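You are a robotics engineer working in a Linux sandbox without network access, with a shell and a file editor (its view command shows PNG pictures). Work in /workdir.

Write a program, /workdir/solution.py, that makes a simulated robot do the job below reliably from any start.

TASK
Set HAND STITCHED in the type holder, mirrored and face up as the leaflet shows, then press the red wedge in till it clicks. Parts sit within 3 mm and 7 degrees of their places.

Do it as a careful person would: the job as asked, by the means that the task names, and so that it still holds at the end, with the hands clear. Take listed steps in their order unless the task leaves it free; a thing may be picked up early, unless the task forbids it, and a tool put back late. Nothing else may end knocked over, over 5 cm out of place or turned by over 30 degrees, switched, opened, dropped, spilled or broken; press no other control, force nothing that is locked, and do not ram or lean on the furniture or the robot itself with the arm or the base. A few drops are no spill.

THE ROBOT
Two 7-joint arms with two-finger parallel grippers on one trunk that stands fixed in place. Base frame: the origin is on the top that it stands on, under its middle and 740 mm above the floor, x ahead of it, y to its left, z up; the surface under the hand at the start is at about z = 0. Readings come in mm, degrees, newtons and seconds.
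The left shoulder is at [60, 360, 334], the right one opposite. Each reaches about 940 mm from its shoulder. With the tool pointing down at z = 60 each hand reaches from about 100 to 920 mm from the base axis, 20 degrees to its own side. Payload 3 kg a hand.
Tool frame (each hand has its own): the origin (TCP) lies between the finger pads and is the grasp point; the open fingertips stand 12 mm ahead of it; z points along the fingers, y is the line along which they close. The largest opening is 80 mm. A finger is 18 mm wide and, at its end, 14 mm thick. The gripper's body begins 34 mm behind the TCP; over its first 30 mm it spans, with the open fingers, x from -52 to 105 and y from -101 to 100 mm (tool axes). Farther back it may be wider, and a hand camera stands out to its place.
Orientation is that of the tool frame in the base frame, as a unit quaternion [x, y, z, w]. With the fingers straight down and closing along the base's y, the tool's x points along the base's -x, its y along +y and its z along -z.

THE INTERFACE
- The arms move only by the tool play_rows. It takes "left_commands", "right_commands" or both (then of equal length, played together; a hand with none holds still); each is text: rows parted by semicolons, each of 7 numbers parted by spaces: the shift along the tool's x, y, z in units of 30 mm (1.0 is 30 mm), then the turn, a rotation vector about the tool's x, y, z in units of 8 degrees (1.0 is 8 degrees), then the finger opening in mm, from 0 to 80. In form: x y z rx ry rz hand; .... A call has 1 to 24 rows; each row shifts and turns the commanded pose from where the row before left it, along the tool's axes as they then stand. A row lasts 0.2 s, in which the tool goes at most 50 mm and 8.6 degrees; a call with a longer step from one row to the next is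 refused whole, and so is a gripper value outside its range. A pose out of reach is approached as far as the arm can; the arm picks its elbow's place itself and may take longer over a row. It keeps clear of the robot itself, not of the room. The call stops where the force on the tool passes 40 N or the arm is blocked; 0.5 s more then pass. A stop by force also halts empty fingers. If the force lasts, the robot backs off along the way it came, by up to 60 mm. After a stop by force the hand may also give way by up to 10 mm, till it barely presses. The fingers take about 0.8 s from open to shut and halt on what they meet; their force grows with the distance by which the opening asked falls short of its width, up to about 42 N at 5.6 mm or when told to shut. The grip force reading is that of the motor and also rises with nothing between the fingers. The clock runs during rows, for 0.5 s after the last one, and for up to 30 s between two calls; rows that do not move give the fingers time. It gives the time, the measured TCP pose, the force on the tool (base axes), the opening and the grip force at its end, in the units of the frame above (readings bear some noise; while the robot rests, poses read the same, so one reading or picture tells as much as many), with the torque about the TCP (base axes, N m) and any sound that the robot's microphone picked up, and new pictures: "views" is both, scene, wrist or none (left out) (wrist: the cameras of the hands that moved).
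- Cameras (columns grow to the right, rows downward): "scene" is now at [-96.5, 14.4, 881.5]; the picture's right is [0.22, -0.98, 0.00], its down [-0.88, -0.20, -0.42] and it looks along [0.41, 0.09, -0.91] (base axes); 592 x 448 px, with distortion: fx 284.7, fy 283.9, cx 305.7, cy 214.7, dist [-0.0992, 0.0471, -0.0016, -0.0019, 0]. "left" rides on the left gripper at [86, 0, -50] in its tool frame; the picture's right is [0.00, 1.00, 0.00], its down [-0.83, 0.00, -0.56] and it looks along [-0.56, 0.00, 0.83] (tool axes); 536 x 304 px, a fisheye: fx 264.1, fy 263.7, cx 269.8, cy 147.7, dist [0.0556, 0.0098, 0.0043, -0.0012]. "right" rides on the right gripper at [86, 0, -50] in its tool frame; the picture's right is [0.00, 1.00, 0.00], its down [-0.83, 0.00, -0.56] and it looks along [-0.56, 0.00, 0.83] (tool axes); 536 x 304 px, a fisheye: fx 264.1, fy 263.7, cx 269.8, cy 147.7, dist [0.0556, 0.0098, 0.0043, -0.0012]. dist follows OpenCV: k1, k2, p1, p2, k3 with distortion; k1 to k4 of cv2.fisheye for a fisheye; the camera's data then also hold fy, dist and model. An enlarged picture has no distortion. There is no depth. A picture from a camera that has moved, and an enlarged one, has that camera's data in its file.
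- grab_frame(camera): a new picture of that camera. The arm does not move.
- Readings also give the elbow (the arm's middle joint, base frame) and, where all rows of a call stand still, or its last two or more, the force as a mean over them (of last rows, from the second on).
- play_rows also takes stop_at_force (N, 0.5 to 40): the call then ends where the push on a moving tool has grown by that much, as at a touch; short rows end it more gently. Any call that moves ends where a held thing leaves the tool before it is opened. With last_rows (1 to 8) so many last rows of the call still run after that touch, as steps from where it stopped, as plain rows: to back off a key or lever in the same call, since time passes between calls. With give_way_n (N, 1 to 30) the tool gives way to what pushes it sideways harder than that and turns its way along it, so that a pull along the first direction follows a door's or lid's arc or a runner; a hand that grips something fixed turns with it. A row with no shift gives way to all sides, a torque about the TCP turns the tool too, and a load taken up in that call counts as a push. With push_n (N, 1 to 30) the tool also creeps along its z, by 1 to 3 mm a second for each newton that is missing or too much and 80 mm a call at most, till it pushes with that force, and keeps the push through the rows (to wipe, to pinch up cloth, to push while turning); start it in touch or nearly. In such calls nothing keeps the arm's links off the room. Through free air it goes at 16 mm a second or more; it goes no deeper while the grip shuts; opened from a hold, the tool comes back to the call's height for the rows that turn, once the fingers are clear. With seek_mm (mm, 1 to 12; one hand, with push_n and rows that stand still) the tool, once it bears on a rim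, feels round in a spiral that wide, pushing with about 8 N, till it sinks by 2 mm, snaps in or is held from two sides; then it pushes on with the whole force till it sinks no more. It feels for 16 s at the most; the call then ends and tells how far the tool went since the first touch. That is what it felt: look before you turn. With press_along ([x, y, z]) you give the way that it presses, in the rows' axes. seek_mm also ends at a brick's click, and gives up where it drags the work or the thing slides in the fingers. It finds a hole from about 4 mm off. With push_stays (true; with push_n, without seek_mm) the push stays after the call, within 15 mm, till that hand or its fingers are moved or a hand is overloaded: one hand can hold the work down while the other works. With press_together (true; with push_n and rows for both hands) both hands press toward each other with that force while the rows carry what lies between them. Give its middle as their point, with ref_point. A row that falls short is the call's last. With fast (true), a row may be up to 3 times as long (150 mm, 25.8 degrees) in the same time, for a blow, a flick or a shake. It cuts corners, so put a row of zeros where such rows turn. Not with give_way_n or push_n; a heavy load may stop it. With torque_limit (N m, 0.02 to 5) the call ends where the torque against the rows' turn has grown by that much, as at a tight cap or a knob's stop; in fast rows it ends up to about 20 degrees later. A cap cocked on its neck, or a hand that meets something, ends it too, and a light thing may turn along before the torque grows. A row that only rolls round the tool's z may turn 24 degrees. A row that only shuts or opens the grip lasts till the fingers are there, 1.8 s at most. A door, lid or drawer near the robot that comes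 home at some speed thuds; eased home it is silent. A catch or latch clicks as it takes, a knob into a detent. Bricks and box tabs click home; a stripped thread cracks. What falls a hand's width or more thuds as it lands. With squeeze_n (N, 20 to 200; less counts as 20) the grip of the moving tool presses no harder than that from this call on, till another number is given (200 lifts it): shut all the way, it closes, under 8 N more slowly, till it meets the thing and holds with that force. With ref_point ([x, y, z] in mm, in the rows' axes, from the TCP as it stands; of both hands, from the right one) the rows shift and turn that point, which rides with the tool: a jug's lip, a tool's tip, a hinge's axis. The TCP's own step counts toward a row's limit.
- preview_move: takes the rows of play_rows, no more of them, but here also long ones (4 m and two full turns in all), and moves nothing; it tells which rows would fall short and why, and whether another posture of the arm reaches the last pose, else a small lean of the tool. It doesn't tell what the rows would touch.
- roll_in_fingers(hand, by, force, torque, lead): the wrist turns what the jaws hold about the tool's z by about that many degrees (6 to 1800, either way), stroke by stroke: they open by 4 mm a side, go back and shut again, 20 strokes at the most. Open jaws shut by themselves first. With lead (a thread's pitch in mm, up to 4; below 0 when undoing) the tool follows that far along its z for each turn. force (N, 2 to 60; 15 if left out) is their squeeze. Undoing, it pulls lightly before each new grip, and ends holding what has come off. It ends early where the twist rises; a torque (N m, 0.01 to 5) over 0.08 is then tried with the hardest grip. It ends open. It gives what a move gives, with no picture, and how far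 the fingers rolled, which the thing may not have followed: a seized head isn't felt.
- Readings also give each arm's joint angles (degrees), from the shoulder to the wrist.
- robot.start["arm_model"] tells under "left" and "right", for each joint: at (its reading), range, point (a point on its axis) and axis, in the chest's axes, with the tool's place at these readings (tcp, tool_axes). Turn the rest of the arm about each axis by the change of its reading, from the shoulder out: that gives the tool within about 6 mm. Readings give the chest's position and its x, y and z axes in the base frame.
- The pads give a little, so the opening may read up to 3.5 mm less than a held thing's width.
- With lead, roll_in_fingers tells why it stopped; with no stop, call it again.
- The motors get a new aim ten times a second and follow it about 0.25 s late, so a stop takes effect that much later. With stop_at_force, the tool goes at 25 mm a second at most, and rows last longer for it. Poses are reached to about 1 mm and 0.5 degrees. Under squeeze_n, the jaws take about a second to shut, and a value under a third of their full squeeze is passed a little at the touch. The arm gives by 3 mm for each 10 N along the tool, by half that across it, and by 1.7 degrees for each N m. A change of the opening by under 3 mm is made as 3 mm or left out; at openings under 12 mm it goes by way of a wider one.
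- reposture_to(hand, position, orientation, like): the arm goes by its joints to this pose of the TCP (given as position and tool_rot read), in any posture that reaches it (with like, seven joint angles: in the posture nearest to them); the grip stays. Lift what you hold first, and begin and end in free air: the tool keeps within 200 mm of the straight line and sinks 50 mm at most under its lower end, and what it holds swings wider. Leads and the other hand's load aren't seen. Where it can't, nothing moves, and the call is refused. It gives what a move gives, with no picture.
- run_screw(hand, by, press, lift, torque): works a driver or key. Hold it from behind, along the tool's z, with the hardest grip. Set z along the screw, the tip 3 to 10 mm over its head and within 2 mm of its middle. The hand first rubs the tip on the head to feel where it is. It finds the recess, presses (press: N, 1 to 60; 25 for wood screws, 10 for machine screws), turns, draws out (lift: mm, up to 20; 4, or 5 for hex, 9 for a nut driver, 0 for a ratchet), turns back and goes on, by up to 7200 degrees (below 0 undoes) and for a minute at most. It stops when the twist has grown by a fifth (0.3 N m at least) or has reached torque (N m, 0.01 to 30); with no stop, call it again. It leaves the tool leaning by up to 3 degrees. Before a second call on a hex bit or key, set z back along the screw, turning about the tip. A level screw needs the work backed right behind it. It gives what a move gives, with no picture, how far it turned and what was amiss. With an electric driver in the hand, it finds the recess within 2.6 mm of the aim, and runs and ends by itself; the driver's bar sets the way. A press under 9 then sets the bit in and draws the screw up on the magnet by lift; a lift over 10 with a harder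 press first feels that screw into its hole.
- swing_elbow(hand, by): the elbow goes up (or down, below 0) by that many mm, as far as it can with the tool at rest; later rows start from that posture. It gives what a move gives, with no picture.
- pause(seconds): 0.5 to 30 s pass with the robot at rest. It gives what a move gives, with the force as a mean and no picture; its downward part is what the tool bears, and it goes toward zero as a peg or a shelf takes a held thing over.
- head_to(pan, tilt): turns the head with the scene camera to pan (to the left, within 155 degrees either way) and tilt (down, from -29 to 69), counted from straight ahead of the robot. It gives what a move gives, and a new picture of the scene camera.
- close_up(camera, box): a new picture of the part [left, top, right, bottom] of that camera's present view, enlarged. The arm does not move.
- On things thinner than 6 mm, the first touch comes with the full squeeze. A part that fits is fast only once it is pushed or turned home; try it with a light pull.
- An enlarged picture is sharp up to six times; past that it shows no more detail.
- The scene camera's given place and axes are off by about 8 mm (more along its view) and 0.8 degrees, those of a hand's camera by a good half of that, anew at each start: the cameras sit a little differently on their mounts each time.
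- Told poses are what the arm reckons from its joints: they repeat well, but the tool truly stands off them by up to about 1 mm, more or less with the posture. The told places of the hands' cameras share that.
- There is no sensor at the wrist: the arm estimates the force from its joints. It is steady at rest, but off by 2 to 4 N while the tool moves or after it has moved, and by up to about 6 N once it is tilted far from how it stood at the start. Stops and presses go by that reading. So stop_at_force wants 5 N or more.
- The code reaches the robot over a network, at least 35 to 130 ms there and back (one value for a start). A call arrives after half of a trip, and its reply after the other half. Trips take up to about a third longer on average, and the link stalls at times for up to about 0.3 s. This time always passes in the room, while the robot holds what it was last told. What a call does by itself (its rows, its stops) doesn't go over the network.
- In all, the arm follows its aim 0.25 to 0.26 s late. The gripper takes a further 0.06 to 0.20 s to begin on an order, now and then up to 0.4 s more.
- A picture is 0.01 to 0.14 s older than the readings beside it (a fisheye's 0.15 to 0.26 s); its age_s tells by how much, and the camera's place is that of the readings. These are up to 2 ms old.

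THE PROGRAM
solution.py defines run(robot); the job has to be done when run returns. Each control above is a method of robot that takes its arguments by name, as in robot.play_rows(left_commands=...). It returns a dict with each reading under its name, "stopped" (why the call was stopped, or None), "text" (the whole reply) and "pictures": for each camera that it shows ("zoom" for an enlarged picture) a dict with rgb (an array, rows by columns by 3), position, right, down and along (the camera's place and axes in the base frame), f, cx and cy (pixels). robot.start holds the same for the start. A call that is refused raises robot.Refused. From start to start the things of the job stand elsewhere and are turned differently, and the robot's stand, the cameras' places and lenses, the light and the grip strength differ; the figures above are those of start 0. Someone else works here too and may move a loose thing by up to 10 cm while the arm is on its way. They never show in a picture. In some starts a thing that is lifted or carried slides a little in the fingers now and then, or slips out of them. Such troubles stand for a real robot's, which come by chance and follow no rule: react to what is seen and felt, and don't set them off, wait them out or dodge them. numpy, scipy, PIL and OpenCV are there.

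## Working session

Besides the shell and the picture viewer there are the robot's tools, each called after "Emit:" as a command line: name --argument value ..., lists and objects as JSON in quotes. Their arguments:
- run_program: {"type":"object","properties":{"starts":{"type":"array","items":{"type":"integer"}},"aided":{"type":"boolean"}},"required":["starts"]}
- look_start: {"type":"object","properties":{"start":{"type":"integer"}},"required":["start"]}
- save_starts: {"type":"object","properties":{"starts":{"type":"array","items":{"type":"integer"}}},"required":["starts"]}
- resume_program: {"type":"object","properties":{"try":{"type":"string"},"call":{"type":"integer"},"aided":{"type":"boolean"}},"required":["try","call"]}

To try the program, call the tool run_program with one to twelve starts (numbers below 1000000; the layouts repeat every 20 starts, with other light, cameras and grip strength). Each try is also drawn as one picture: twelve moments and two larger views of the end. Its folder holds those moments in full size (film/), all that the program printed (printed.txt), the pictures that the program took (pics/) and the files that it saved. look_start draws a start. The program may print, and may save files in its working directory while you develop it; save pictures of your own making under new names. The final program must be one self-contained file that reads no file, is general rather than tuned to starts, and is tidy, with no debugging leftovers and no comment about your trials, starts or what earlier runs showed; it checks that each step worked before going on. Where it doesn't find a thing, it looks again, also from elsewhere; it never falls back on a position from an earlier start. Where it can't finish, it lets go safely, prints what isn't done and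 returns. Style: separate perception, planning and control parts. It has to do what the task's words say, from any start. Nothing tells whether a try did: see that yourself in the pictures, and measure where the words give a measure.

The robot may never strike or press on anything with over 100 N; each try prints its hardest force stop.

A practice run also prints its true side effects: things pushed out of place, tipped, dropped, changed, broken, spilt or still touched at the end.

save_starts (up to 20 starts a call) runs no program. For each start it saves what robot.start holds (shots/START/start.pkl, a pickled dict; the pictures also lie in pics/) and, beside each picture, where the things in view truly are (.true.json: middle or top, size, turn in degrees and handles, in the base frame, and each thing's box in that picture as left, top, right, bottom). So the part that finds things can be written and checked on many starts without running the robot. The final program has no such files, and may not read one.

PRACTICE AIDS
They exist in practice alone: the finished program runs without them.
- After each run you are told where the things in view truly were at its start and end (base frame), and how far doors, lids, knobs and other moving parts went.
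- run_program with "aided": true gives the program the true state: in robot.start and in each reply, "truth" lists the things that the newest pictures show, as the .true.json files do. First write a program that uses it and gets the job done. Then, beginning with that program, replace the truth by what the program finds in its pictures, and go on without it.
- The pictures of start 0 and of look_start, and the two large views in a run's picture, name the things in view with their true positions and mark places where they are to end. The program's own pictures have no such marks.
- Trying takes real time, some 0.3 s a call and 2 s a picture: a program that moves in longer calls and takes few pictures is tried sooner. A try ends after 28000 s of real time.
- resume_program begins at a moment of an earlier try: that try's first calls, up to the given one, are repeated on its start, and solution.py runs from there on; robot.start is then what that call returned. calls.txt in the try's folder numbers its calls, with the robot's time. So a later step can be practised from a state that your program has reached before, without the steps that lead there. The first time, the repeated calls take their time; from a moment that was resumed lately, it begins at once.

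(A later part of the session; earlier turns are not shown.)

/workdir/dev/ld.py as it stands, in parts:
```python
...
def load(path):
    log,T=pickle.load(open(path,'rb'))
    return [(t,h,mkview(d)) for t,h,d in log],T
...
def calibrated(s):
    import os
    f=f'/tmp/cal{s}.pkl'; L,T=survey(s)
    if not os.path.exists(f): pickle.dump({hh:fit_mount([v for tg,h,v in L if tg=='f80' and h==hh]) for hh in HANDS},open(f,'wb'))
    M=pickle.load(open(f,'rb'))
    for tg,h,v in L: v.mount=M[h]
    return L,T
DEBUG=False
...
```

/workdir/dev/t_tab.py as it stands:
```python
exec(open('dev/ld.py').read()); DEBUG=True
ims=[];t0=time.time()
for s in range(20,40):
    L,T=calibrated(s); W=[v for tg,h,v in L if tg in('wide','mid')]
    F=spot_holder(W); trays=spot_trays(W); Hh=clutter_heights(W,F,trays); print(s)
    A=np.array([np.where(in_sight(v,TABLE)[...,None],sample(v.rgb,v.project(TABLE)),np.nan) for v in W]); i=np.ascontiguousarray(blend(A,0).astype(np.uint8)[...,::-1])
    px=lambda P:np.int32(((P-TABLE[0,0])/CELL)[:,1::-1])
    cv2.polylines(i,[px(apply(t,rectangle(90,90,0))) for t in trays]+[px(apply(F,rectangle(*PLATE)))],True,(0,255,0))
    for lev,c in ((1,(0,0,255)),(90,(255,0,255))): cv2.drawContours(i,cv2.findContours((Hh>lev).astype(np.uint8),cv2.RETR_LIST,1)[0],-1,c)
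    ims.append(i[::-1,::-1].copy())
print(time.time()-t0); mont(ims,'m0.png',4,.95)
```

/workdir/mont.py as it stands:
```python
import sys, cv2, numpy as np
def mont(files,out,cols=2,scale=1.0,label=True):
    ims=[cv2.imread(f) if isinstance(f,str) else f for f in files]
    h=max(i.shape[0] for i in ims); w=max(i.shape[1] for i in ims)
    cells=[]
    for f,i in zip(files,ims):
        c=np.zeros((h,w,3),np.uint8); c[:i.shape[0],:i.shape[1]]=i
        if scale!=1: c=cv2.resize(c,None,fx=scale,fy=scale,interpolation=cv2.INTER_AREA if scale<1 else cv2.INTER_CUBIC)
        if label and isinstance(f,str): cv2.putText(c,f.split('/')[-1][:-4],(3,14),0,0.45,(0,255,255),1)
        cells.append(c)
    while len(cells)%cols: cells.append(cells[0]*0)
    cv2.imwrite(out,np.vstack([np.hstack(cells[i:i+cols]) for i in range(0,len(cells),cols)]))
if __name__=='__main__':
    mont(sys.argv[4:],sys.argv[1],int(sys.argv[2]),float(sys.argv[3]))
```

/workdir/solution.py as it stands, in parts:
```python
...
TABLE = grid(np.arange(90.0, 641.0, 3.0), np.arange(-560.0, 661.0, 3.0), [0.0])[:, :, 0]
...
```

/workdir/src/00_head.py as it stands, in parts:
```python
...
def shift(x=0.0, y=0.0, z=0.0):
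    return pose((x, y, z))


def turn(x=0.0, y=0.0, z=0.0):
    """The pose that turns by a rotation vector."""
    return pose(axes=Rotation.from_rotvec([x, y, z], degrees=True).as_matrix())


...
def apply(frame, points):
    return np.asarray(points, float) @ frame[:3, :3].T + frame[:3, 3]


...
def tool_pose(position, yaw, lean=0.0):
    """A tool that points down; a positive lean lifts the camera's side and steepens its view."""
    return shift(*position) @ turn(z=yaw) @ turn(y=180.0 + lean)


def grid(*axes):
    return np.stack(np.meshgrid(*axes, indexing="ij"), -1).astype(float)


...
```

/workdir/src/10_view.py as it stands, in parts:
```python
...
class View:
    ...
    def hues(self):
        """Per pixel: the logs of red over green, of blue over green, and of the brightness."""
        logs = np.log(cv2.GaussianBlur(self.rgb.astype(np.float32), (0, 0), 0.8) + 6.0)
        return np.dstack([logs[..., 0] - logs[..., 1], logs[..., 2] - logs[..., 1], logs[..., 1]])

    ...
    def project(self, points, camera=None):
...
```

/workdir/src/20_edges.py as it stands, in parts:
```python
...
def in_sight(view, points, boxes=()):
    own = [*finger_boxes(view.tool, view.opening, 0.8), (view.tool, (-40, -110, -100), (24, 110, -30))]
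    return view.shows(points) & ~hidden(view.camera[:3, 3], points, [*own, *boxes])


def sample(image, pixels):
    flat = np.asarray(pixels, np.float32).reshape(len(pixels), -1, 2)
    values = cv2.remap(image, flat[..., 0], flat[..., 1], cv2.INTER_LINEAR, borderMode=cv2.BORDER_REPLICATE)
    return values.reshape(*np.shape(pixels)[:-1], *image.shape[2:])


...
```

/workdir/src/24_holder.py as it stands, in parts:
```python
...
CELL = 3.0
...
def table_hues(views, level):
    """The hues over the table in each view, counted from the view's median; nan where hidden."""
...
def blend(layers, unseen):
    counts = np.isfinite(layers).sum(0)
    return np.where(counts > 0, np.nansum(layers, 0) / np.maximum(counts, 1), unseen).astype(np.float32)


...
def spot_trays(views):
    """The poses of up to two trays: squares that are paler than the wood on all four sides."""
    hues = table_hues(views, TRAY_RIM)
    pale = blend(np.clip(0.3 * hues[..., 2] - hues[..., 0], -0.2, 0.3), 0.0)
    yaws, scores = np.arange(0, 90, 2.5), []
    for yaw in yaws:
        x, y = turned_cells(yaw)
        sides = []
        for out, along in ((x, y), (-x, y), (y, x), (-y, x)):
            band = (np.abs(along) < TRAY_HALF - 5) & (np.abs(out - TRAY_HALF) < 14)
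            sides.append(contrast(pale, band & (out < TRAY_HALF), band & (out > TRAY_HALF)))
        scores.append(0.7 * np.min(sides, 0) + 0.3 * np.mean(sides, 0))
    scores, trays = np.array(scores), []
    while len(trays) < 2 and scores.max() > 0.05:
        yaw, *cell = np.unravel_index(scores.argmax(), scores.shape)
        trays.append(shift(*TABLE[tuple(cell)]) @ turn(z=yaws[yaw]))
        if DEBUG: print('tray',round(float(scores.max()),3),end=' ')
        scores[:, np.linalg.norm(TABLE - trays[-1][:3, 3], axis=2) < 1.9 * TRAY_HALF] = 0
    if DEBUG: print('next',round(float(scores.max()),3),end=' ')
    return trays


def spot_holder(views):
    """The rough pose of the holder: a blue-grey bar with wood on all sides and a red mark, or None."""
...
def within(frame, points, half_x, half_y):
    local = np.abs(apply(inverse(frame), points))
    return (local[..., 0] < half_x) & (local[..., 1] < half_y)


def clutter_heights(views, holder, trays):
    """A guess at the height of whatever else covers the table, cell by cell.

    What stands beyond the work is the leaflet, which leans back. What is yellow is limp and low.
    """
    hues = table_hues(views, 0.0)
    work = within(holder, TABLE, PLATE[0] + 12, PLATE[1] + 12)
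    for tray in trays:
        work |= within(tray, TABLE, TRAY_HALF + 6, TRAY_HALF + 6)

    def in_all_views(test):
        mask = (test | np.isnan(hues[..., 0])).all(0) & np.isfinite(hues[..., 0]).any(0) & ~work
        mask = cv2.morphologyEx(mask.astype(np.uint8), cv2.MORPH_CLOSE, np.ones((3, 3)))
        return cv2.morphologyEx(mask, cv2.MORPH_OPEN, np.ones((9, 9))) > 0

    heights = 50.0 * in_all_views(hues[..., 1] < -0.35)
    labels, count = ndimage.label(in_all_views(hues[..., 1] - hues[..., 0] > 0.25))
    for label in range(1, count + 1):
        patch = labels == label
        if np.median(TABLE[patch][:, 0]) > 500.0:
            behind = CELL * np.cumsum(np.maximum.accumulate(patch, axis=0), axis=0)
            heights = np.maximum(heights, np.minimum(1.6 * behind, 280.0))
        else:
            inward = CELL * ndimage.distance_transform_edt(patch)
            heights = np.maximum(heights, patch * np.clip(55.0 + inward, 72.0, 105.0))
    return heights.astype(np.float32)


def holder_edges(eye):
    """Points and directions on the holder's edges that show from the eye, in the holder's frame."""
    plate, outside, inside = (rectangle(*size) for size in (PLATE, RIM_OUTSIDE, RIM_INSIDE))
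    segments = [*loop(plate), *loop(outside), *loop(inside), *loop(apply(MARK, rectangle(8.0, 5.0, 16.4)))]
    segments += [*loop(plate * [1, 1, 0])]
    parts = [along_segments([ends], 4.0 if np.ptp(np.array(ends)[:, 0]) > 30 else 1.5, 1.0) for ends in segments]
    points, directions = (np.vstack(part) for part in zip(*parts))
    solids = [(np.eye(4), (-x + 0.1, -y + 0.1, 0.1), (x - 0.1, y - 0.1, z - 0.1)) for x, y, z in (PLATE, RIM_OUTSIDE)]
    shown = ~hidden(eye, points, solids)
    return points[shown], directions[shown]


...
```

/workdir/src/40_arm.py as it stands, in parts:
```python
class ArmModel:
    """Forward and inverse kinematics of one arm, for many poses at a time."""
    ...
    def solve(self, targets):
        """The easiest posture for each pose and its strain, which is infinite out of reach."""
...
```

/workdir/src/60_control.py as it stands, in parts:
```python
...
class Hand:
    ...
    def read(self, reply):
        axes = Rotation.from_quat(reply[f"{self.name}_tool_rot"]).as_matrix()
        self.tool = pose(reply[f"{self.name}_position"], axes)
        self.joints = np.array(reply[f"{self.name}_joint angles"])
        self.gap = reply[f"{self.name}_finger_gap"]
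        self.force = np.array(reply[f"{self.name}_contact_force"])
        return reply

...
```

View /workdir/m0.png

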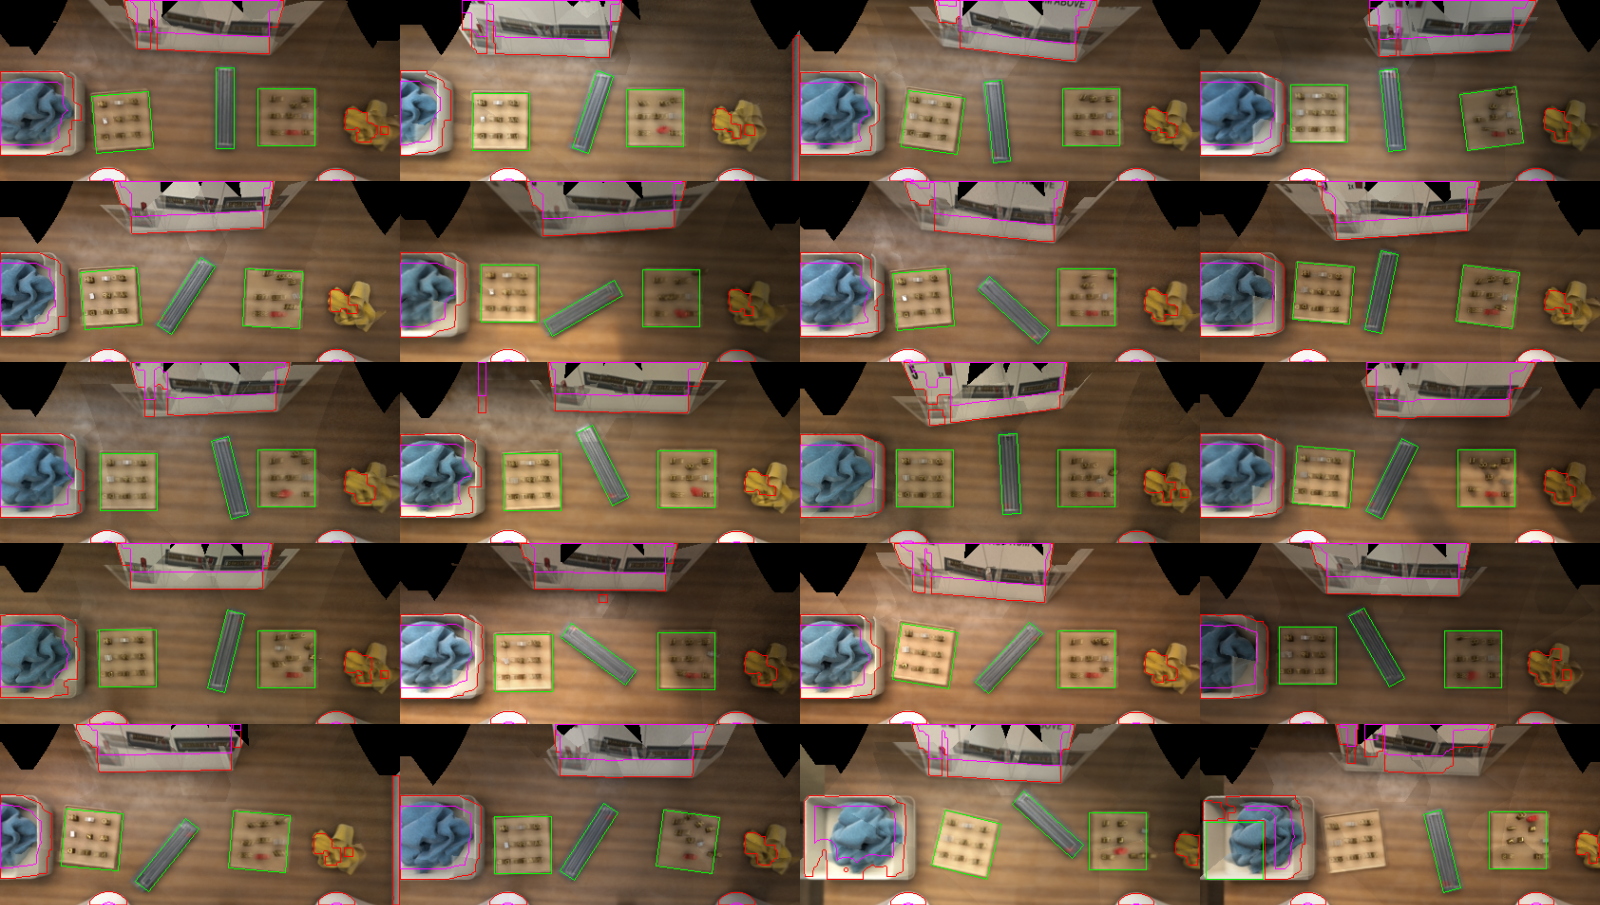

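View /workdir/start0/pics/000_scene.png

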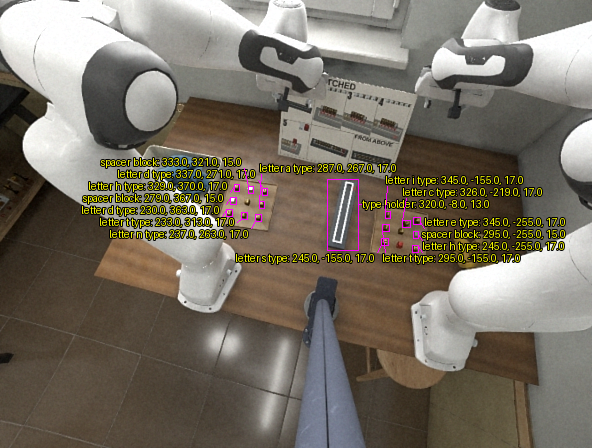

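```bash
cd /workdir && cat > dev/t_hue.py <<'E'
exec(open('dev/ld.py').read())
for s in range(20,40):
    L,T=calibrated(s); W=[v for tg,h,v in L if tg in('wide','mid')]
    trays=spot_trays(W); hs=table_hues(W,5.0); h=blend(hs,np.nan)
    out=f'{s} '
    for t in trays:
        m=within(t,TABLE,80,80); out+=f' tray {t[1,3]:5.0f} {np.nanmedian(h[m],0)}'
    m=(TABLE[...,1]>380)&(h[...,2]>0.25)&(h[...,1]-h[...,0]>0.12)&(TABLE[...,0]>170)&(TABLE[...,0]<420)
    for t in trays: m&=~within(t,TABLE,95,95)
    out+=f' basket {np.nanmedian(h[m],0)}'
    m=(TABLE[...,1]<-300)&(h[...,1]<-0.15); out+=f' glove {np.nanmedian(h[m],0)} {m.sum()}'
    m=(np.abs(TABLE[...,0]-300)<150)&(np.abs(TABLE[...,1])<300); out+=f' p1 {np.nanpercentile(h[m][:,1],3):.2f}'
    print(out)
E
python dev/t_hue.py
```

```text
20  tray  -203 [-0.01 -0.03  0.07] tray   316 [-0.04 -0.01  0.33] basket [-0.18  0.17  0.42] glove [ 0.   -0.43  0.01] 2139 p1 -0.10
21  tray  -104 [-0.02 -0.02  0.11] tray   382 [-0.05  0.02  0.43] basket [-0.18  0.19  0.43] glove [-0.   -0.42 -0.13] 1808 p1 -0.11
22  tray  -218 [-0.01 -0.04  0.1 ] tray   283 [-0.04  0.    0.39] basket [-0.18  0.18  0.43] glove [-0.02 -0.43 -0.01] 1918 p1 -0.12
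23  tray  -218 [-0.02 -0.02 -0.01] tray   325 [-0.05  0.02  0.48] basket [-0.2   0.21  0.45] glove [-0.02 -0.42 -0.21] 1938 p1 -0.08
24  tray  -158 [-0.03 -0.02  0.15] tray   352 [-0.05  0.03  0.4 ] basket [-0.19  0.18  0.4 ] glove [-0.02 -0.43  0.1 ] 1880 p1 -0.09
25  tray  -155 [-0.03  0.   -0.09] tray   355 [-0.04  0.    0.55] basket [-0.2   0.2   0.49] glove [-0.04 -0.41 -0.15] 1869 p1 -0.13
26  tray  -203 [-0.01 -0.04  0.11] tray   313 [-0.05 -0.    0.35] basket [-0.21  0.21  0.41] glove [-0.01 -0.41  0.01] 1970 p1 -0.10
27  tray   313 [-0.05  0.01  0.35] tray  -206 [-0.03 -0.    0.12] basket [-0.24  0.24  0.46] glove [-0.03 -0.4   0.06] 1887 p1 -0.09
28  tray  -203 [-0.01 -0.03  0.14] tray   295 [-0.05  0.    0.35] basket [-0.2   0.2   0.39] glove [-0.   -0.4   0.03] 2279 p1 -0.11
29  tray  -203 [-0.01 -0.02  0.1 ] tray   283 [-0.04 -0.    0.37] basket [-0.22  0.25  0.43] glove [-0.01 -0.43  0.05] 1930 p1 -0.13
30  tray   307 [-0.07  0.03  0.31] tray  -203 [-0.03 -0.01  0.17] basket [-0.25  0.24  0.39] glove [-0.02 -0.43  0.04] 1843 p1 -0.09
31  tray  -203 [-0.01 -0.04  0.18] tray   313 [-0.06  0.01  0.47] basket [-0.24  0.24  0.49] glove [-0.01 -0.44 -0.12] 1839 p1 -0.12
32  tray  -203 [-0.02 -0.03  0.18] tray   298 [-0.04 -0.    0.33] basket [-0.18  0.16  0.37] glove [-0.01 -0.43  0.03] 1983 p1 -0.10
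33  tray  -203 [-0.02 -0.01 -0.22] tray   310 [-0.07  0.03  0.56] basket [-0.34  0.32  0.56] glove [-0.01 -0.43 -0.51] 2017 p1 -0.11
34  tray  -203 [-0.02 -0.03  0.13] tray   307 [-0.06  0.03  0.42] basket [-0.26  0.23  0.41] glove [-0.   -0.45 -0.06] 2019 p1 -0.10
35  tray   361 [-0.05  0.02  0.24] tray  -161 [-0.03 -0.01  0.1 ] basket [-0.2   0.18  0.41] glove [-0.01 -0.44  0.09] 1931 p1 -0.07
36  tray  -116 [-0.03 -0.02  0.14] tray   412 [-0.06  0.03  0.42] basket [-0.19  0.18  0.4 ] glove [-0.01 -0.43  0.06] 1782 p1 -0.10
37  tray   313 [-0.05 -0.01  0.38] tray  -206 [-0.02 -0.02  0.09] basket [-0.19  0.18  0.41] glove [-0.02 -0.43 -0.05] 1870 p1 -0.09
38  tray  -302 [-0.02 -0.02 -0.  ] tray   178 [-0.05  0.01  0.45] basket [-0.17  0.16  0.46] glove [-0.01 -0.47 -0.37] 1135 p1 -0.10
39  tray  -302 [-0.01 -0.04  0.13] tray   592 [-0.2   0.21  0.47] basket [-0.19  0.19  0.4 ] glove [ 0.02 -0.46 -0.26] 1295 p1 -0.13
```

```bash
cd /workdir && python - <<'E'
import re
p='src/24_holder.py'; s=open(p).read()
s=s.replace("""    pale = blend(np.clip(0.3 * hues[..., 2] - hues[..., 0], -0.2, 0.3), 0.0)
""","""    wooden = np.clip((0.32 - (hues[..., 1] - hues[..., 0])) / 0.12, 0, 1)
    pale = blend(np.clip(0.3 * hues[..., 2] - hues[..., 0], -0.2, 0.3) * wooden - 0.06 * (1 - wooden), 0.0)
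""").replace('squares that are paler than the wood on all four sides','wooden squares that are paler than the table on all four sides')
a=s.index("    def in_all_views(test):"); b=s.index("    for label in range(1, count + 1):")
s=s[:a]+'''    def patches(strength):
        mask = (blend(np.clip(strength, 0, 1), 0.0) > 0.85) & ~work
        mask = cv2.morphologyEx(mask.astype(np.uint8), cv2.MORPH_CLOSE, np.ones((3, 3)))
        return cv2.morphologyEx(mask, cv2.MORPH_OPEN, np.ones((9, 9))) > 0

    heights = 50.0 * patches(hues[..., 1] / -0.25)
    labels, count = ndimage.label(patches((hues[..., 1] - hues[..., 0]) / 0.28))
'''+s[b:]
open(p,'w').write(s)
E
python dev/t_tab.py
```

```text
tray 0.135 tray 0.093 next 0.025 20
tray 0.129 tray 0.101 next 0.023 21
tray 0.155 tray 0.075 next 0.023 22
tray 0.136 tray 0.124 next 0.022 23
tray 0.126 tray 0.095 next 0.03 24
tray 0.132 tray 0.109 next 0.026 25
tray 0.141 tray 0.085 next 0.026 26
tray 0.199 tray 0.158 next 0.029 27
tray 0.145 tray 0.096 next 0.026 28
tray 0.154 tray 0.083 next 0.026 29
tray 0.182 tray 0.138 next 0.026 30
tray 0.182 tray 0.143 next 0.022 31
tray 0.144 tray 0.124 next 0.022 32
tray 0.121 tray 0.09 next 0.021 33
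tray 0.162 tray 0.09 next 0.033 34
tray 0.181 tray 0.14 next 0.025 35
tray 0.117 tray 0.093 next 0.025 36
tray 0.172 tray 0.113 next 0.018 37
tray 0.147 tray 0.096 next 0.02 38
tray 0.132 tray 0.082 next 0.029 39
33.87154579162598
```

View /workdir/m0.png

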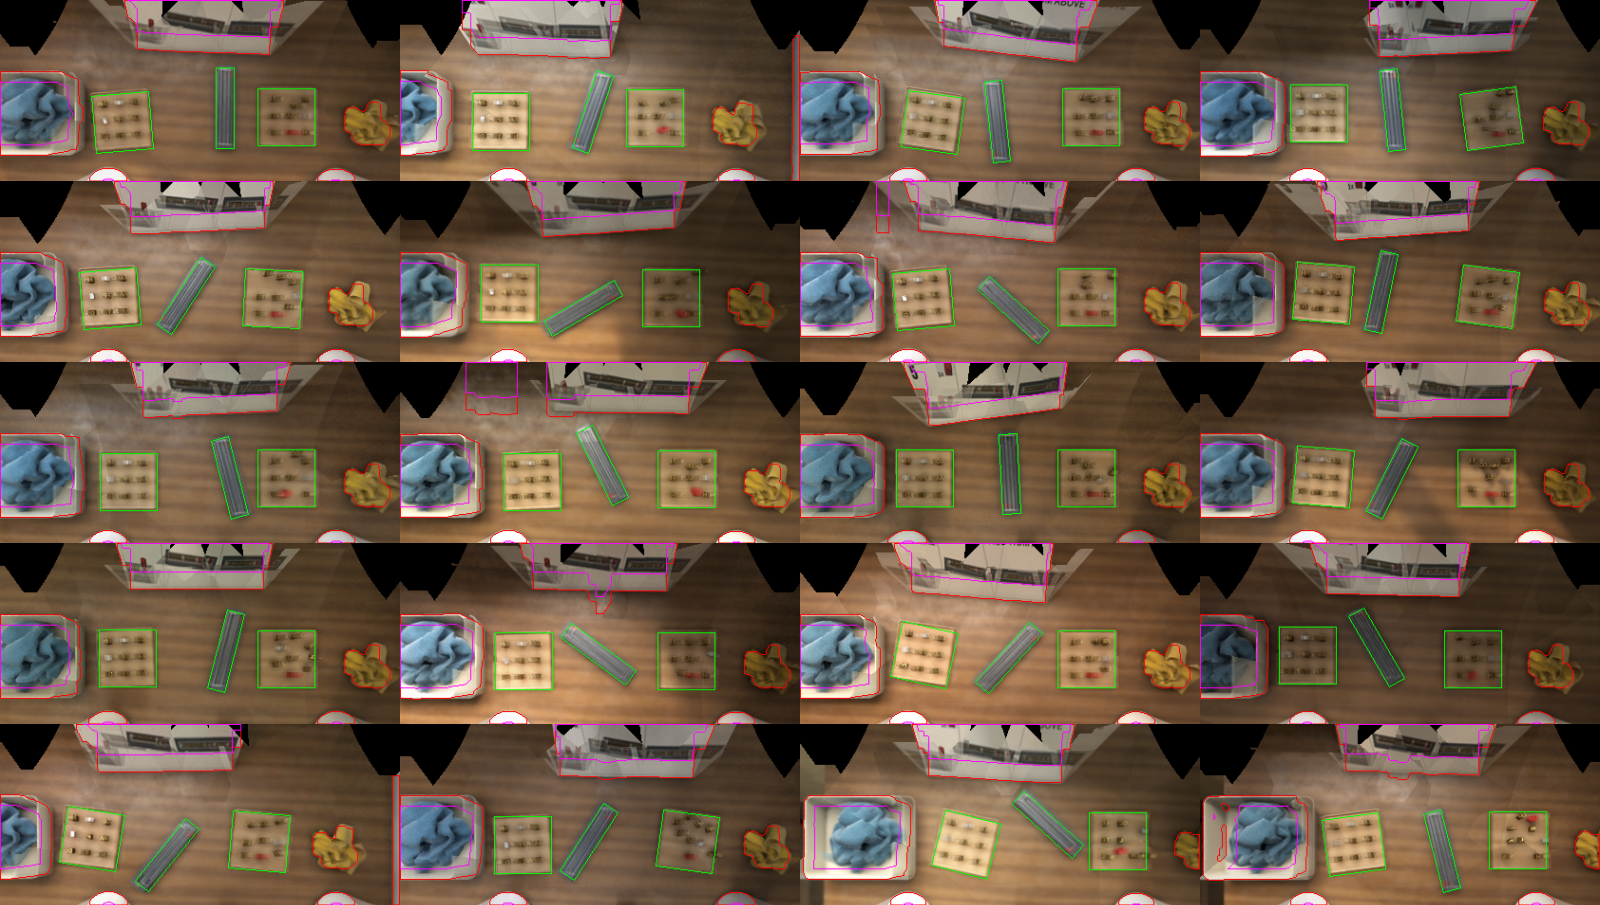

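```bash
cd /workdir && python - <<'E'
p='src/24_holder.py'; s=open(p).read()
a=s.index("    def patches(strength):"); b=s.index("def holder_edges(eye):")
s=s[:a]+'''    def patches(strength):
        mask = (blend(np.clip(strength, 0, 1), 0.0) > 0.85) & ~work
        mask = cv2.morphologyEx(mask.astype(np.uint8), cv2.MORPH_CLOSE, np.ones((3, 3)))
        labels, count = ndimage.label(cv2.morphologyEx(mask, cv2.MORPH_OPEN, np.ones((9, 9))))
        return [labels == label for label in range(1, count + 1) if np.sum(labels == label) > 200]

    cool = hues[..., 1] - hues[..., 0]
    layers = [np.zeros(work.shape), *(50.0 * patch for patch in patches(hues[..., 1] / -0.25))]
    for patch in patches(cool / 0.28):
        if np.median(TABLE[patch][:, 0]) < 450.0:
            layers.append(patch * np.clip(50.0 + CELL * ndimage.distance_transform_edt(patch), 72.0, 105.0))
    for patch in patches(cool / 0.4):
        if np.median(TABLE[patch][:, 0]) >= 450.0:
            layers.append(np.minimum(1.6 * CELL * np.cumsum(np.maximum.accumulate(patch), axis=0), 280.0))
    return np.max(layers, axis=0).astype(np.float32)


'''+s[b:]
s=s.replace("""    What stands beyond the work is the leaflet, which leans back. What is yellow is limp and low.
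""","""    Yellow things are limp and low. Pale things beside the work are baskets of cloth; the pale
    thing beyond it is the leaflet, which leans back.
""")
s=''.join(l for l in s.splitlines(True) if 'if DEBUG' not in l)
open(p,'w').write(s)
E
python dev/t_tab.py | tail -1; cat runs/010_start0/out.txt; cat runs/014_start0/out.txt; head -c 1500 runs/010_start0/calls.txt
```

```text
30.588738918304443
gap 15.2
49 [98.7  0.2 49.2] [ 0.3 -0.8  0.7] 15.2 None []
46 [98.8  0.2 46.6] [-0.7  0.   0.6] 15.2 None []
44 [98.7  0.2 44. ] [ 0.5 -0.1  0.3] 15.2 None []
42 [99.7 -0.2 42.3] [ 2.9 -1.4 -1.1] 15.2 None []
41 [99.6 -0.2 41.9] [ 3.3 -2.5 -0.6] 15.2 None []
40 [99.3 -0.3 40.7] [ 2.9 -1.4 -0.3] 15.0 None []
39 [99.4 -0.1 40.1] [ 2.5 -1.2  1.2] 15.0 None []
38 [99.5 -0.1 40.1] [ 1.8 -0.4  3.7] 15.0 None []
37 [99.6 -0.2 40. ] [1.  0.1 6.2] 15.0 None []
36 [99.6 -0.4 39.9] [0.2 0.7 8.8] 15.0 None []
35 [99.9 -0.3 39. ] [1.8 1.3 9.2] 15.0 None ['heard: snap']
34 [100.   -0.3  38.9] [ 0.5  1.7 11.9] 15.2 None []
57 [98.1 -0.2 57.5] [ 1.6  0.8 -0.3] 0.0 None []
55 [98.3 -0.3 56.4] [0.2 0.8 3. ] 0.0 None []
53 [98.3 -0.3 56.3] [-1.4  2.7  8.4] 0.0 None []
51 [98.4 -0.2 56.3] [-2.7  4.8 13.3] 0.0 None []
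49 [98.6 -0.1 56.3] [-3.9  5.9 17.9] 0.0 None []
47 [98.8 -0.2 56.3] [-4.   7.2 22.6] 0.0 None []
46 [98.8 -0.3 56.3] [-4.8  7.3 24.9] 0.0 None []
[]
[-0.   0.2  0.2 -0.1 -0.1 -0.1]
1 2.8 s play_rows
2 5.3 s play_rows
3 9.9 s play_rows
4 10.0 s close_up
5 11.1 s play_rows
6 12.7 s play_rows
7 14.9 s play_rows
8 16.2 s play_rows
9 16.3 s close_up
10 19.4 s play_rows
11 20.9 s play_rows
12 21.0 s close_up
13 22.6 s play_rows
14 24.2 s play_rows
15 25.5 s play_rows
16 26.9 s play_rows
17 28.3 s play_rows
18 29.6 s play_rows
19 31.0 s play_rows
20 32.4 s play_rows
21 33.7 s play_rows
22 35.1 s play_rows
23 36.5 s play_rows
24 37.8 s play_rows
25 37.9 s close_up
26 38.9 s play_rows
27 40.9 s play_rows
28 42.0 s play_rows
29 42.1 s close_up
30 43.7 s play_rows
31 45.3 s play_rows
32 46.6 s play_rows
33 48.0 s play_rows
34 49.4 s play_rows
35 50.7 s play_rows
36 52.1 s play_rows
37 53.5 s play_rows
38 54.6 s play_rows
39 54.7 s close_up
40 54.8 s grab_frame
```

View /workdir/m0.png

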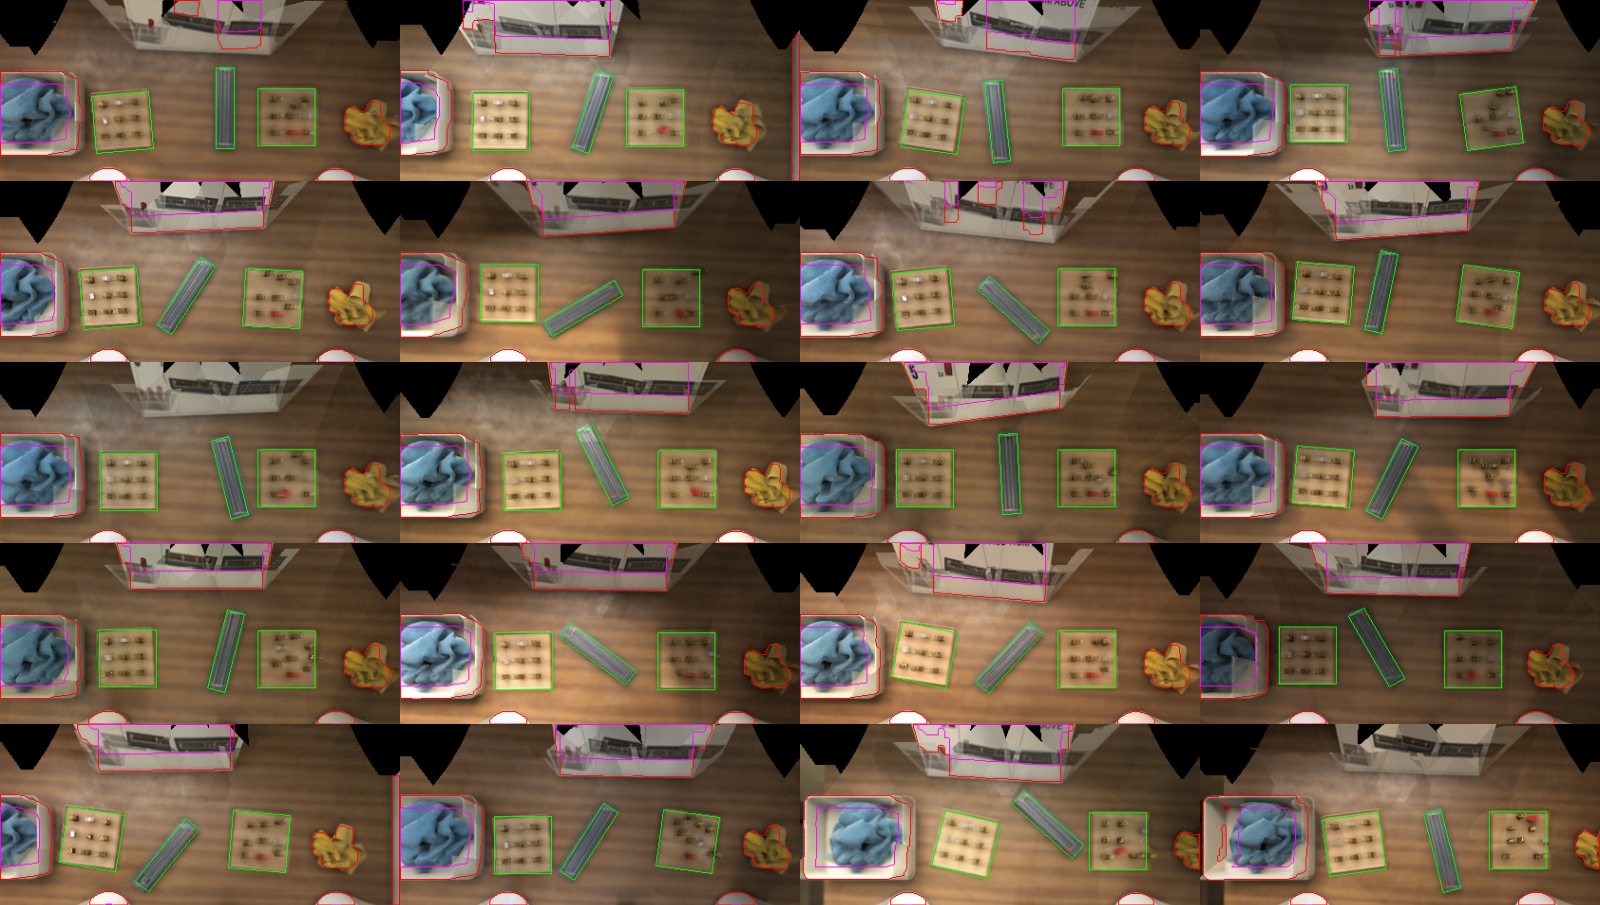

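```bash
cd /workdir && python - <<'E'
p='src/24_holder.py'; s=open(p).read()
a=s.index("    cool = hues[..., 1] - hues[..., 0]"); b=s.index("    return np.max(layers, axis=0)")
s=s[:a]+'''    layers = [np.zeros(work.shape), *(50.0 * patch for patch in patches(hues[..., 1] / -0.25))]
    for patch in patches((hues[..., 1] - hues[..., 0]) / 0.27):
        if np.median(TABLE[patch][:, 0]) < 450.0:
            layers.append(patch * np.clip(50.0 + CELL * ndimage.distance_transform_edt(patch), 72.0, 105.0))
        else:
            behind = ndimage.binary_opening(np.maximum.accumulate(patch), np.ones((1, 25)))
            layers.append(np.minimum(1.6 * CELL * np.cumsum(behind, axis=0), 280.0))
'''+s[b:]
open(p,'w').write(s)
E
python dev/t_tab.py | tail -1
python - <<'E'
exec(open('/workdir/dev/ld.py').read())
st=pickle.load(open('/workdir/shots/0/start.pkl','rb'))
print(st.keys())
m=ArmModel(st,'right')
rng=np.random.default_rng(0)
for n in (1,10,100,400):
    T=[tool_pose((rng.uniform(200,420),rng.uniform(-300,400),30),rng.uniform(-180,180)) for _ in range(n)]
    t=time.time(); j,s=m.solve(T); print(n,time.time()-t,np.isfinite(s).mean())
print(m.limits, m.points)
E
```

```text
29.782617807388306
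dict_keys(['stopped', 'text', 't', 'left_position', 'left_tool_rot', 'left_contact_force', 'left_wrist_torque', 'left_finger_gap', 'left_grip_force', 'left_joint angles', 'left_elbow', 'right_position', 'right_tool_rot', 'right_contact_force', 'right_wrist_torque', 'right_finger_gap', 'right_grip_force', 'right_joint angles', 'right_elbow', 'chest position', 'chest axes', 'head pan, tilt', 'pictures', 'arm_model'])
1 0.011044740676879883 1.0
10 0.013825416564941406 1.0
100 0.04662728309631348 0.95
400 0.14994430541992188 0.92
[[-164.  164.]
 [ -99.   99.]
 [-164.  164.]
 [   6.  174.]
 [-164.  164.]
 [ -33.  179.]
 [-209.  119.]] [[  59.8 -359.9  334.2]
 [  59.8 -359.9  334.2]
 [  95.7 -355.1  648.2]
 [ 175.5 -336.4  638.7]
 [ 522.4 -253.7  474.1]
 [ 522.4 -253.7  474.1]
 [ 607.9 -233.   367.1]]
```

View /workdir/m0.png

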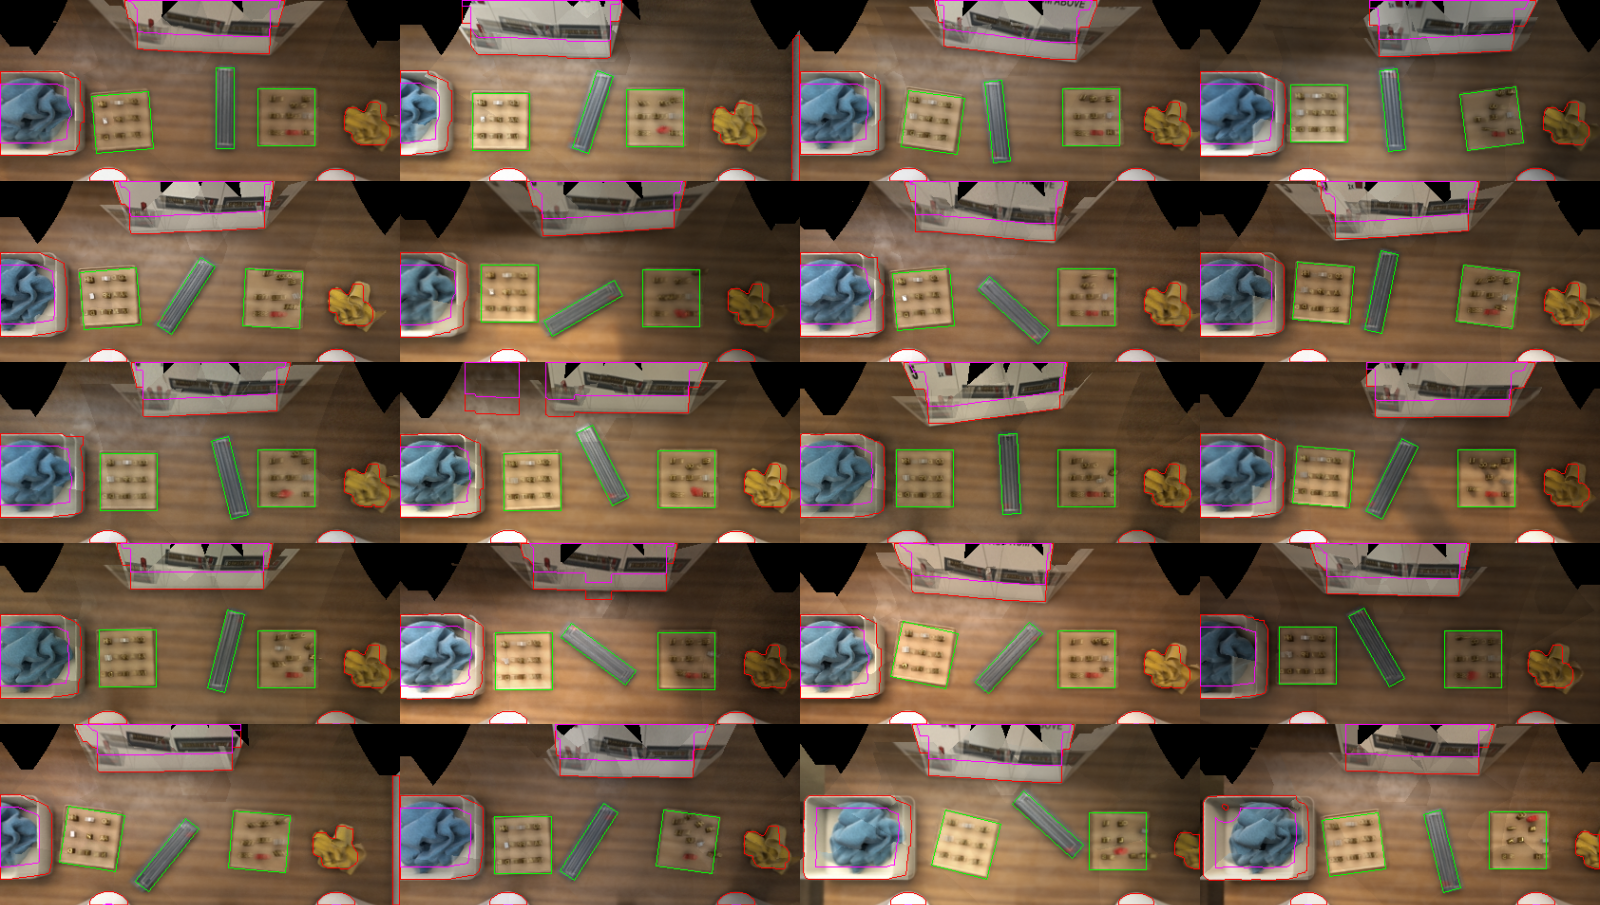

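```bash
cd /workdir && python - <<'E'
import glob,json,collections
S=collections.defaultdict(list)
for f in sorted(glob.glob('shots/*/pics/*.true.json')):
    d=json.load(open(f)); d=d if isinstance(d,list) else d.get('things',d)
    for t in d: S[t['name']].append(t)
for k,v in S.items(): print(k,len(v),json.dumps(v[0])[:260])
E
ls runs/010_start0/pics; python mont.py m1.png 3 .9 runs/010_start0/pics/*zoom*.png
```

```text
type holder 60 {"name": "type holder", "centre": [320.0, -8.0, 13.0], "size": [255.0, 56.0, 25.0], "yaw": -1.0, "tilt": 0, "foot_top_z": [0.0, 25.0], "box": [-9, -168, 159, 29]}
spacer block 171 {"name": "spacer block", "centre": [295.0, -255.0, 15.0], "size": [11.0, 16.0, 20.0], "yaw": -87.0, "tilt": 0, "foot_top_z": [5.0, 25.0]}
letter d type 114 {"name": "letter d type", "centre": [230.0, 363.0, 17.0], "size": [14.0, 16.0, 23.0], "yaw": -84.0, "tilt": 0, "foot_top_z": [5.0, 28.0]}
letter e type 60 {"name": "letter e type", "centre": [345.0, -255.0, 17.0], "size": [14.0, 16.0, 23.0], "yaw": -90.0, "tilt": 0, "foot_top_z": [5.0, 28.0]}
letter h type 102 {"name": "letter h type", "centre": [245.0, -255.0, 17.0], "size": [14.0, 16.0, 23.0], "yaw": 92.0, "tilt": 0, "foot_top_z": [5.0, 28.0]}
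letter c type 60 {"name": "letter c type", "centre": [326.0, -219.0, 17.0], "size": [14.0, 16.0, 23.0], "yaw": -61.0, "tilt": 0, "foot_top_z": [5.0, 28.0]}
letter t type 108 {"name": "letter t type", "centre": [295.0, -155.0, 17.0], "size": [14.0, 16.0, 23.0], "yaw": -95.0, "tilt": 0, "foot_top_z": [5.0, 28.0]}
letter i type 57 {"name": "letter i type", "centre": [345.0, -155.0, 17.0], "size": [9.0, 16.0, 23.0], "yaw": -96.0, "tilt": 0, "foot_top_z": [5.0, 28.0], "box": [-27, -71, 7, -34]}
letter s type 39 {"name": "letter s type", "centre": [245.0, -155.0, 17.0], "size": [14.0, 16.0, 23.0], "yaw": -88.0, "tilt": 0, "foot_top_z": [5.0, 28.0]}
letter n type 54 {"name": "letter n type", "centre": [237.0, 263.0, 17.0], "size": [14.0, 16.0, 23.0], "yaw": 97.0, "tilt": 0, "foot_top_z": [5.0, 28.0]}
letter a type 60 {"name": "letter a type", "centre": [287.0, 267.0, 17.0], "size": [14.0, 16.0, 23.0], "yaw": -80.0, "tilt": 0, "foot_top_z": [5.0, 28.0], "box": [323, -177, 351, -153]}
type leaflet 21 {"name": "type leaflet", "centre": [581.0, 247.0, 133.0], "size": [420.0, 193.0, 265.0], "yaw": -91.0, "tilt": 0, "foot_top_z": [0.0, 265.0], "box": [-53, 24, 312, 322]}
letter p type 15 {"name": "letter p type", "centre": [283.0, 384.0, 17.0], "size": [14.0, 16.0, 23.0], "yaw": -95.0, "tilt": 0, "foot_top_z": [5.0, 28.0], "box": [215, -163, 237, -138]}
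first type case 15 {"name": "first type case", "centre": [283.0, 384.0, 5.0], "size": [180.0, 180.0, 10.0], "yaw": -90.0, "tilt": 0, "foot_top_z": [0.0, 10.0], "box": [107, -178, 330, -50]}
blue t-shirt 6 {"name": "blue t-shirt", "centre": [303.0, 686.0, 34.0], "corners": [[271.0, 791.0, 11.0], [190.0, 727.0, 17.0], [308.0, 565.0, 17.0], [397.0, 706.0, 6.0]], "top_z": 103.0, "own_corners": [[191.0, 720.0, 9.0], [298.0, 628.0, 6.0], [312.0, 643.0, 18.0], [264.0,
shallow basket 3 {"name": "shallow basket", "centre": [295.0, 678.0, 35.0], "size": [290.0, 220.0, 70.0], "yaw": -90.0, "tilt": 0, "foot_top_z": [0.0, 70.0], "box": [336, -176, 584, 24]}
locking wedge 3 {"name": "locking wedge", "centre": [241.0, -226.0, 19.0], "size": [16.0, 16.0, 28.0], "yaw": 92.0, "tilt": 0, "foot_top_z": [5.0, 33.0]}
letter l type 3 {"name": "letter l type", "centre": [295.0, -205.0, 17.0], "size": [14.0, 16.0, 23.0], "yaw": -86.0, "tilt": 0, "foot_top_z": [5.0, 28.0]}
second type case 3 {"name": "second type case", "centre": [295.0, -205.0, 5.0], "size": [180.0, 180.0, 10.0], "yaw": -90.0, "tilt": 0, "foot_top_z": [0.0, 10.0], "box": [-31, -138, 59, -23]}
000_left.json
000_left.png
000_right.json
000_right.png
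000_scene.json
000_scene.png
005_zoom.json
005_zoom.png
012_zoom.json
012_zoom.png
015_zoom.json
015_zoom.png
031_zoom.json
031_zoom.png
036_zoom.json
036_zoom.png
048_zoom.json
048_zoom.png
049_left.json
049_left.png
```

View /workdir/m1.png

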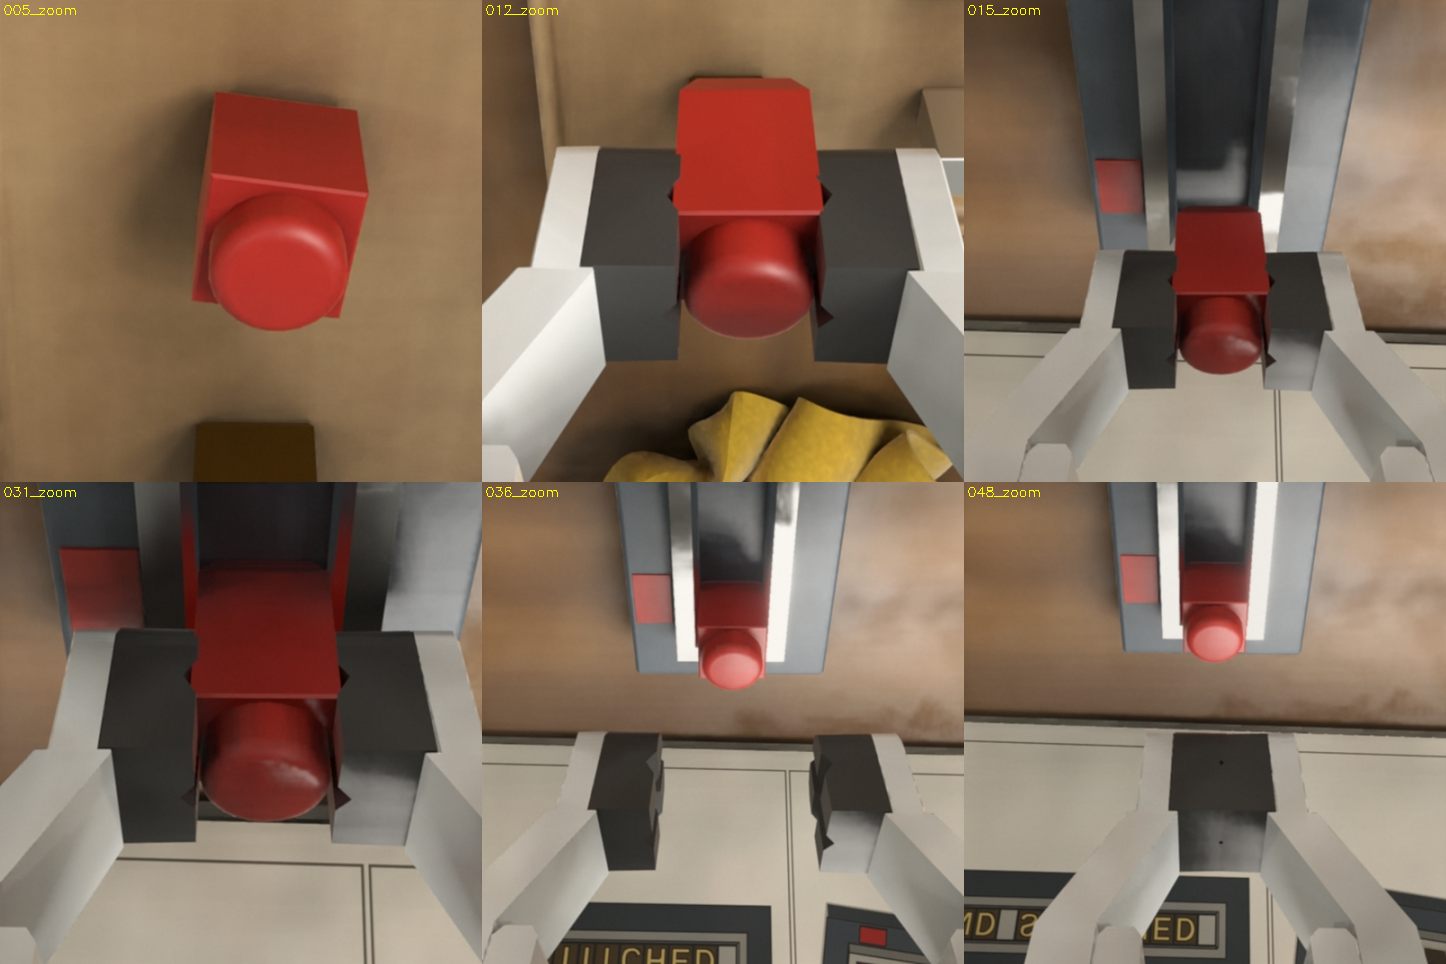

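```bash
cd /workdir && cat > dev/t_leaf.py <<'E'
exec(open('dev/ld.py').read())
for s in (20,21,24,34):
    L,T=calibrated(s); W=[v for tg,h,v in L if tg in('wide','mid')]
    F=spot_holder(W); Hh=clutter_heights(W,F,spot_trays(W))
    m=(Hh>0)&(TABLE[...,0]>450); cols=np.where(m.any(0))[0]; cols=cols[(np.abs(cols-np.median(cols))<45)]
    xs=TABLE[m[:,cols].argmax(0),0,0]; ys=TABLE[0,cols,1]; k,b=np.polyfit(ys,xs,1); y0=ys.mean()
    G=shift(k*y0+b,y0)@turn(z=-np.degrees(np.arctan(k))); res=[]
    for dx in range(-10,21,3):
      for ang in range(44,90,2):
        P=apply(G@shift(dx)@turn(y=-ang),grid(np.arange(10,150,2.),np.arange(-180,180,2.),[0])[:,:,0])
        A=[np.where(in_sight(v,P),sample(v.hues,v.project(P))[...,2],np.nan) for v in W]; c=[]
        for i in range(4):
            for j in range(i):
                ok=np.isfinite(A[i]+A[j])
                if ok.sum()>1500: c.append(np.corrcoef(A[i][ok],A[j][ok])[0,1])
        res.append((np.mean(c),dx,ang))
    print(s,G[:2,3],sorted(res)[-3:])
E
python dev/t_leaf.py
```

```text
20 [496.28  55.  ] [(np.float64(0.9458887468995631), 2, 64), (np.float64(0.9461157173738761), -4, 58), (np.float64(0.946314617393175), -1, 60)]
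21 [483.57 241.  ] [(np.float64(0.959610021696378), 2, 62), (np.float64(0.9603768924572434), -4, 58), (np.float64(0.96079649898119), -1, 60)]
24 [501.6  89.5] [(np.float64(0.9721957875606632), -1, 62), (np.float64(0.9728655280944594), -4, 58), (np.float64(0.9728774683289594), -1, 60)]
34 [489.6 152.5] [(np.float64(0.9625772735114196), -1, 62), (np.float64(0.9639812420600045), -7, 58), (np.float64(0.9646596171387879), -4, 60)]
```

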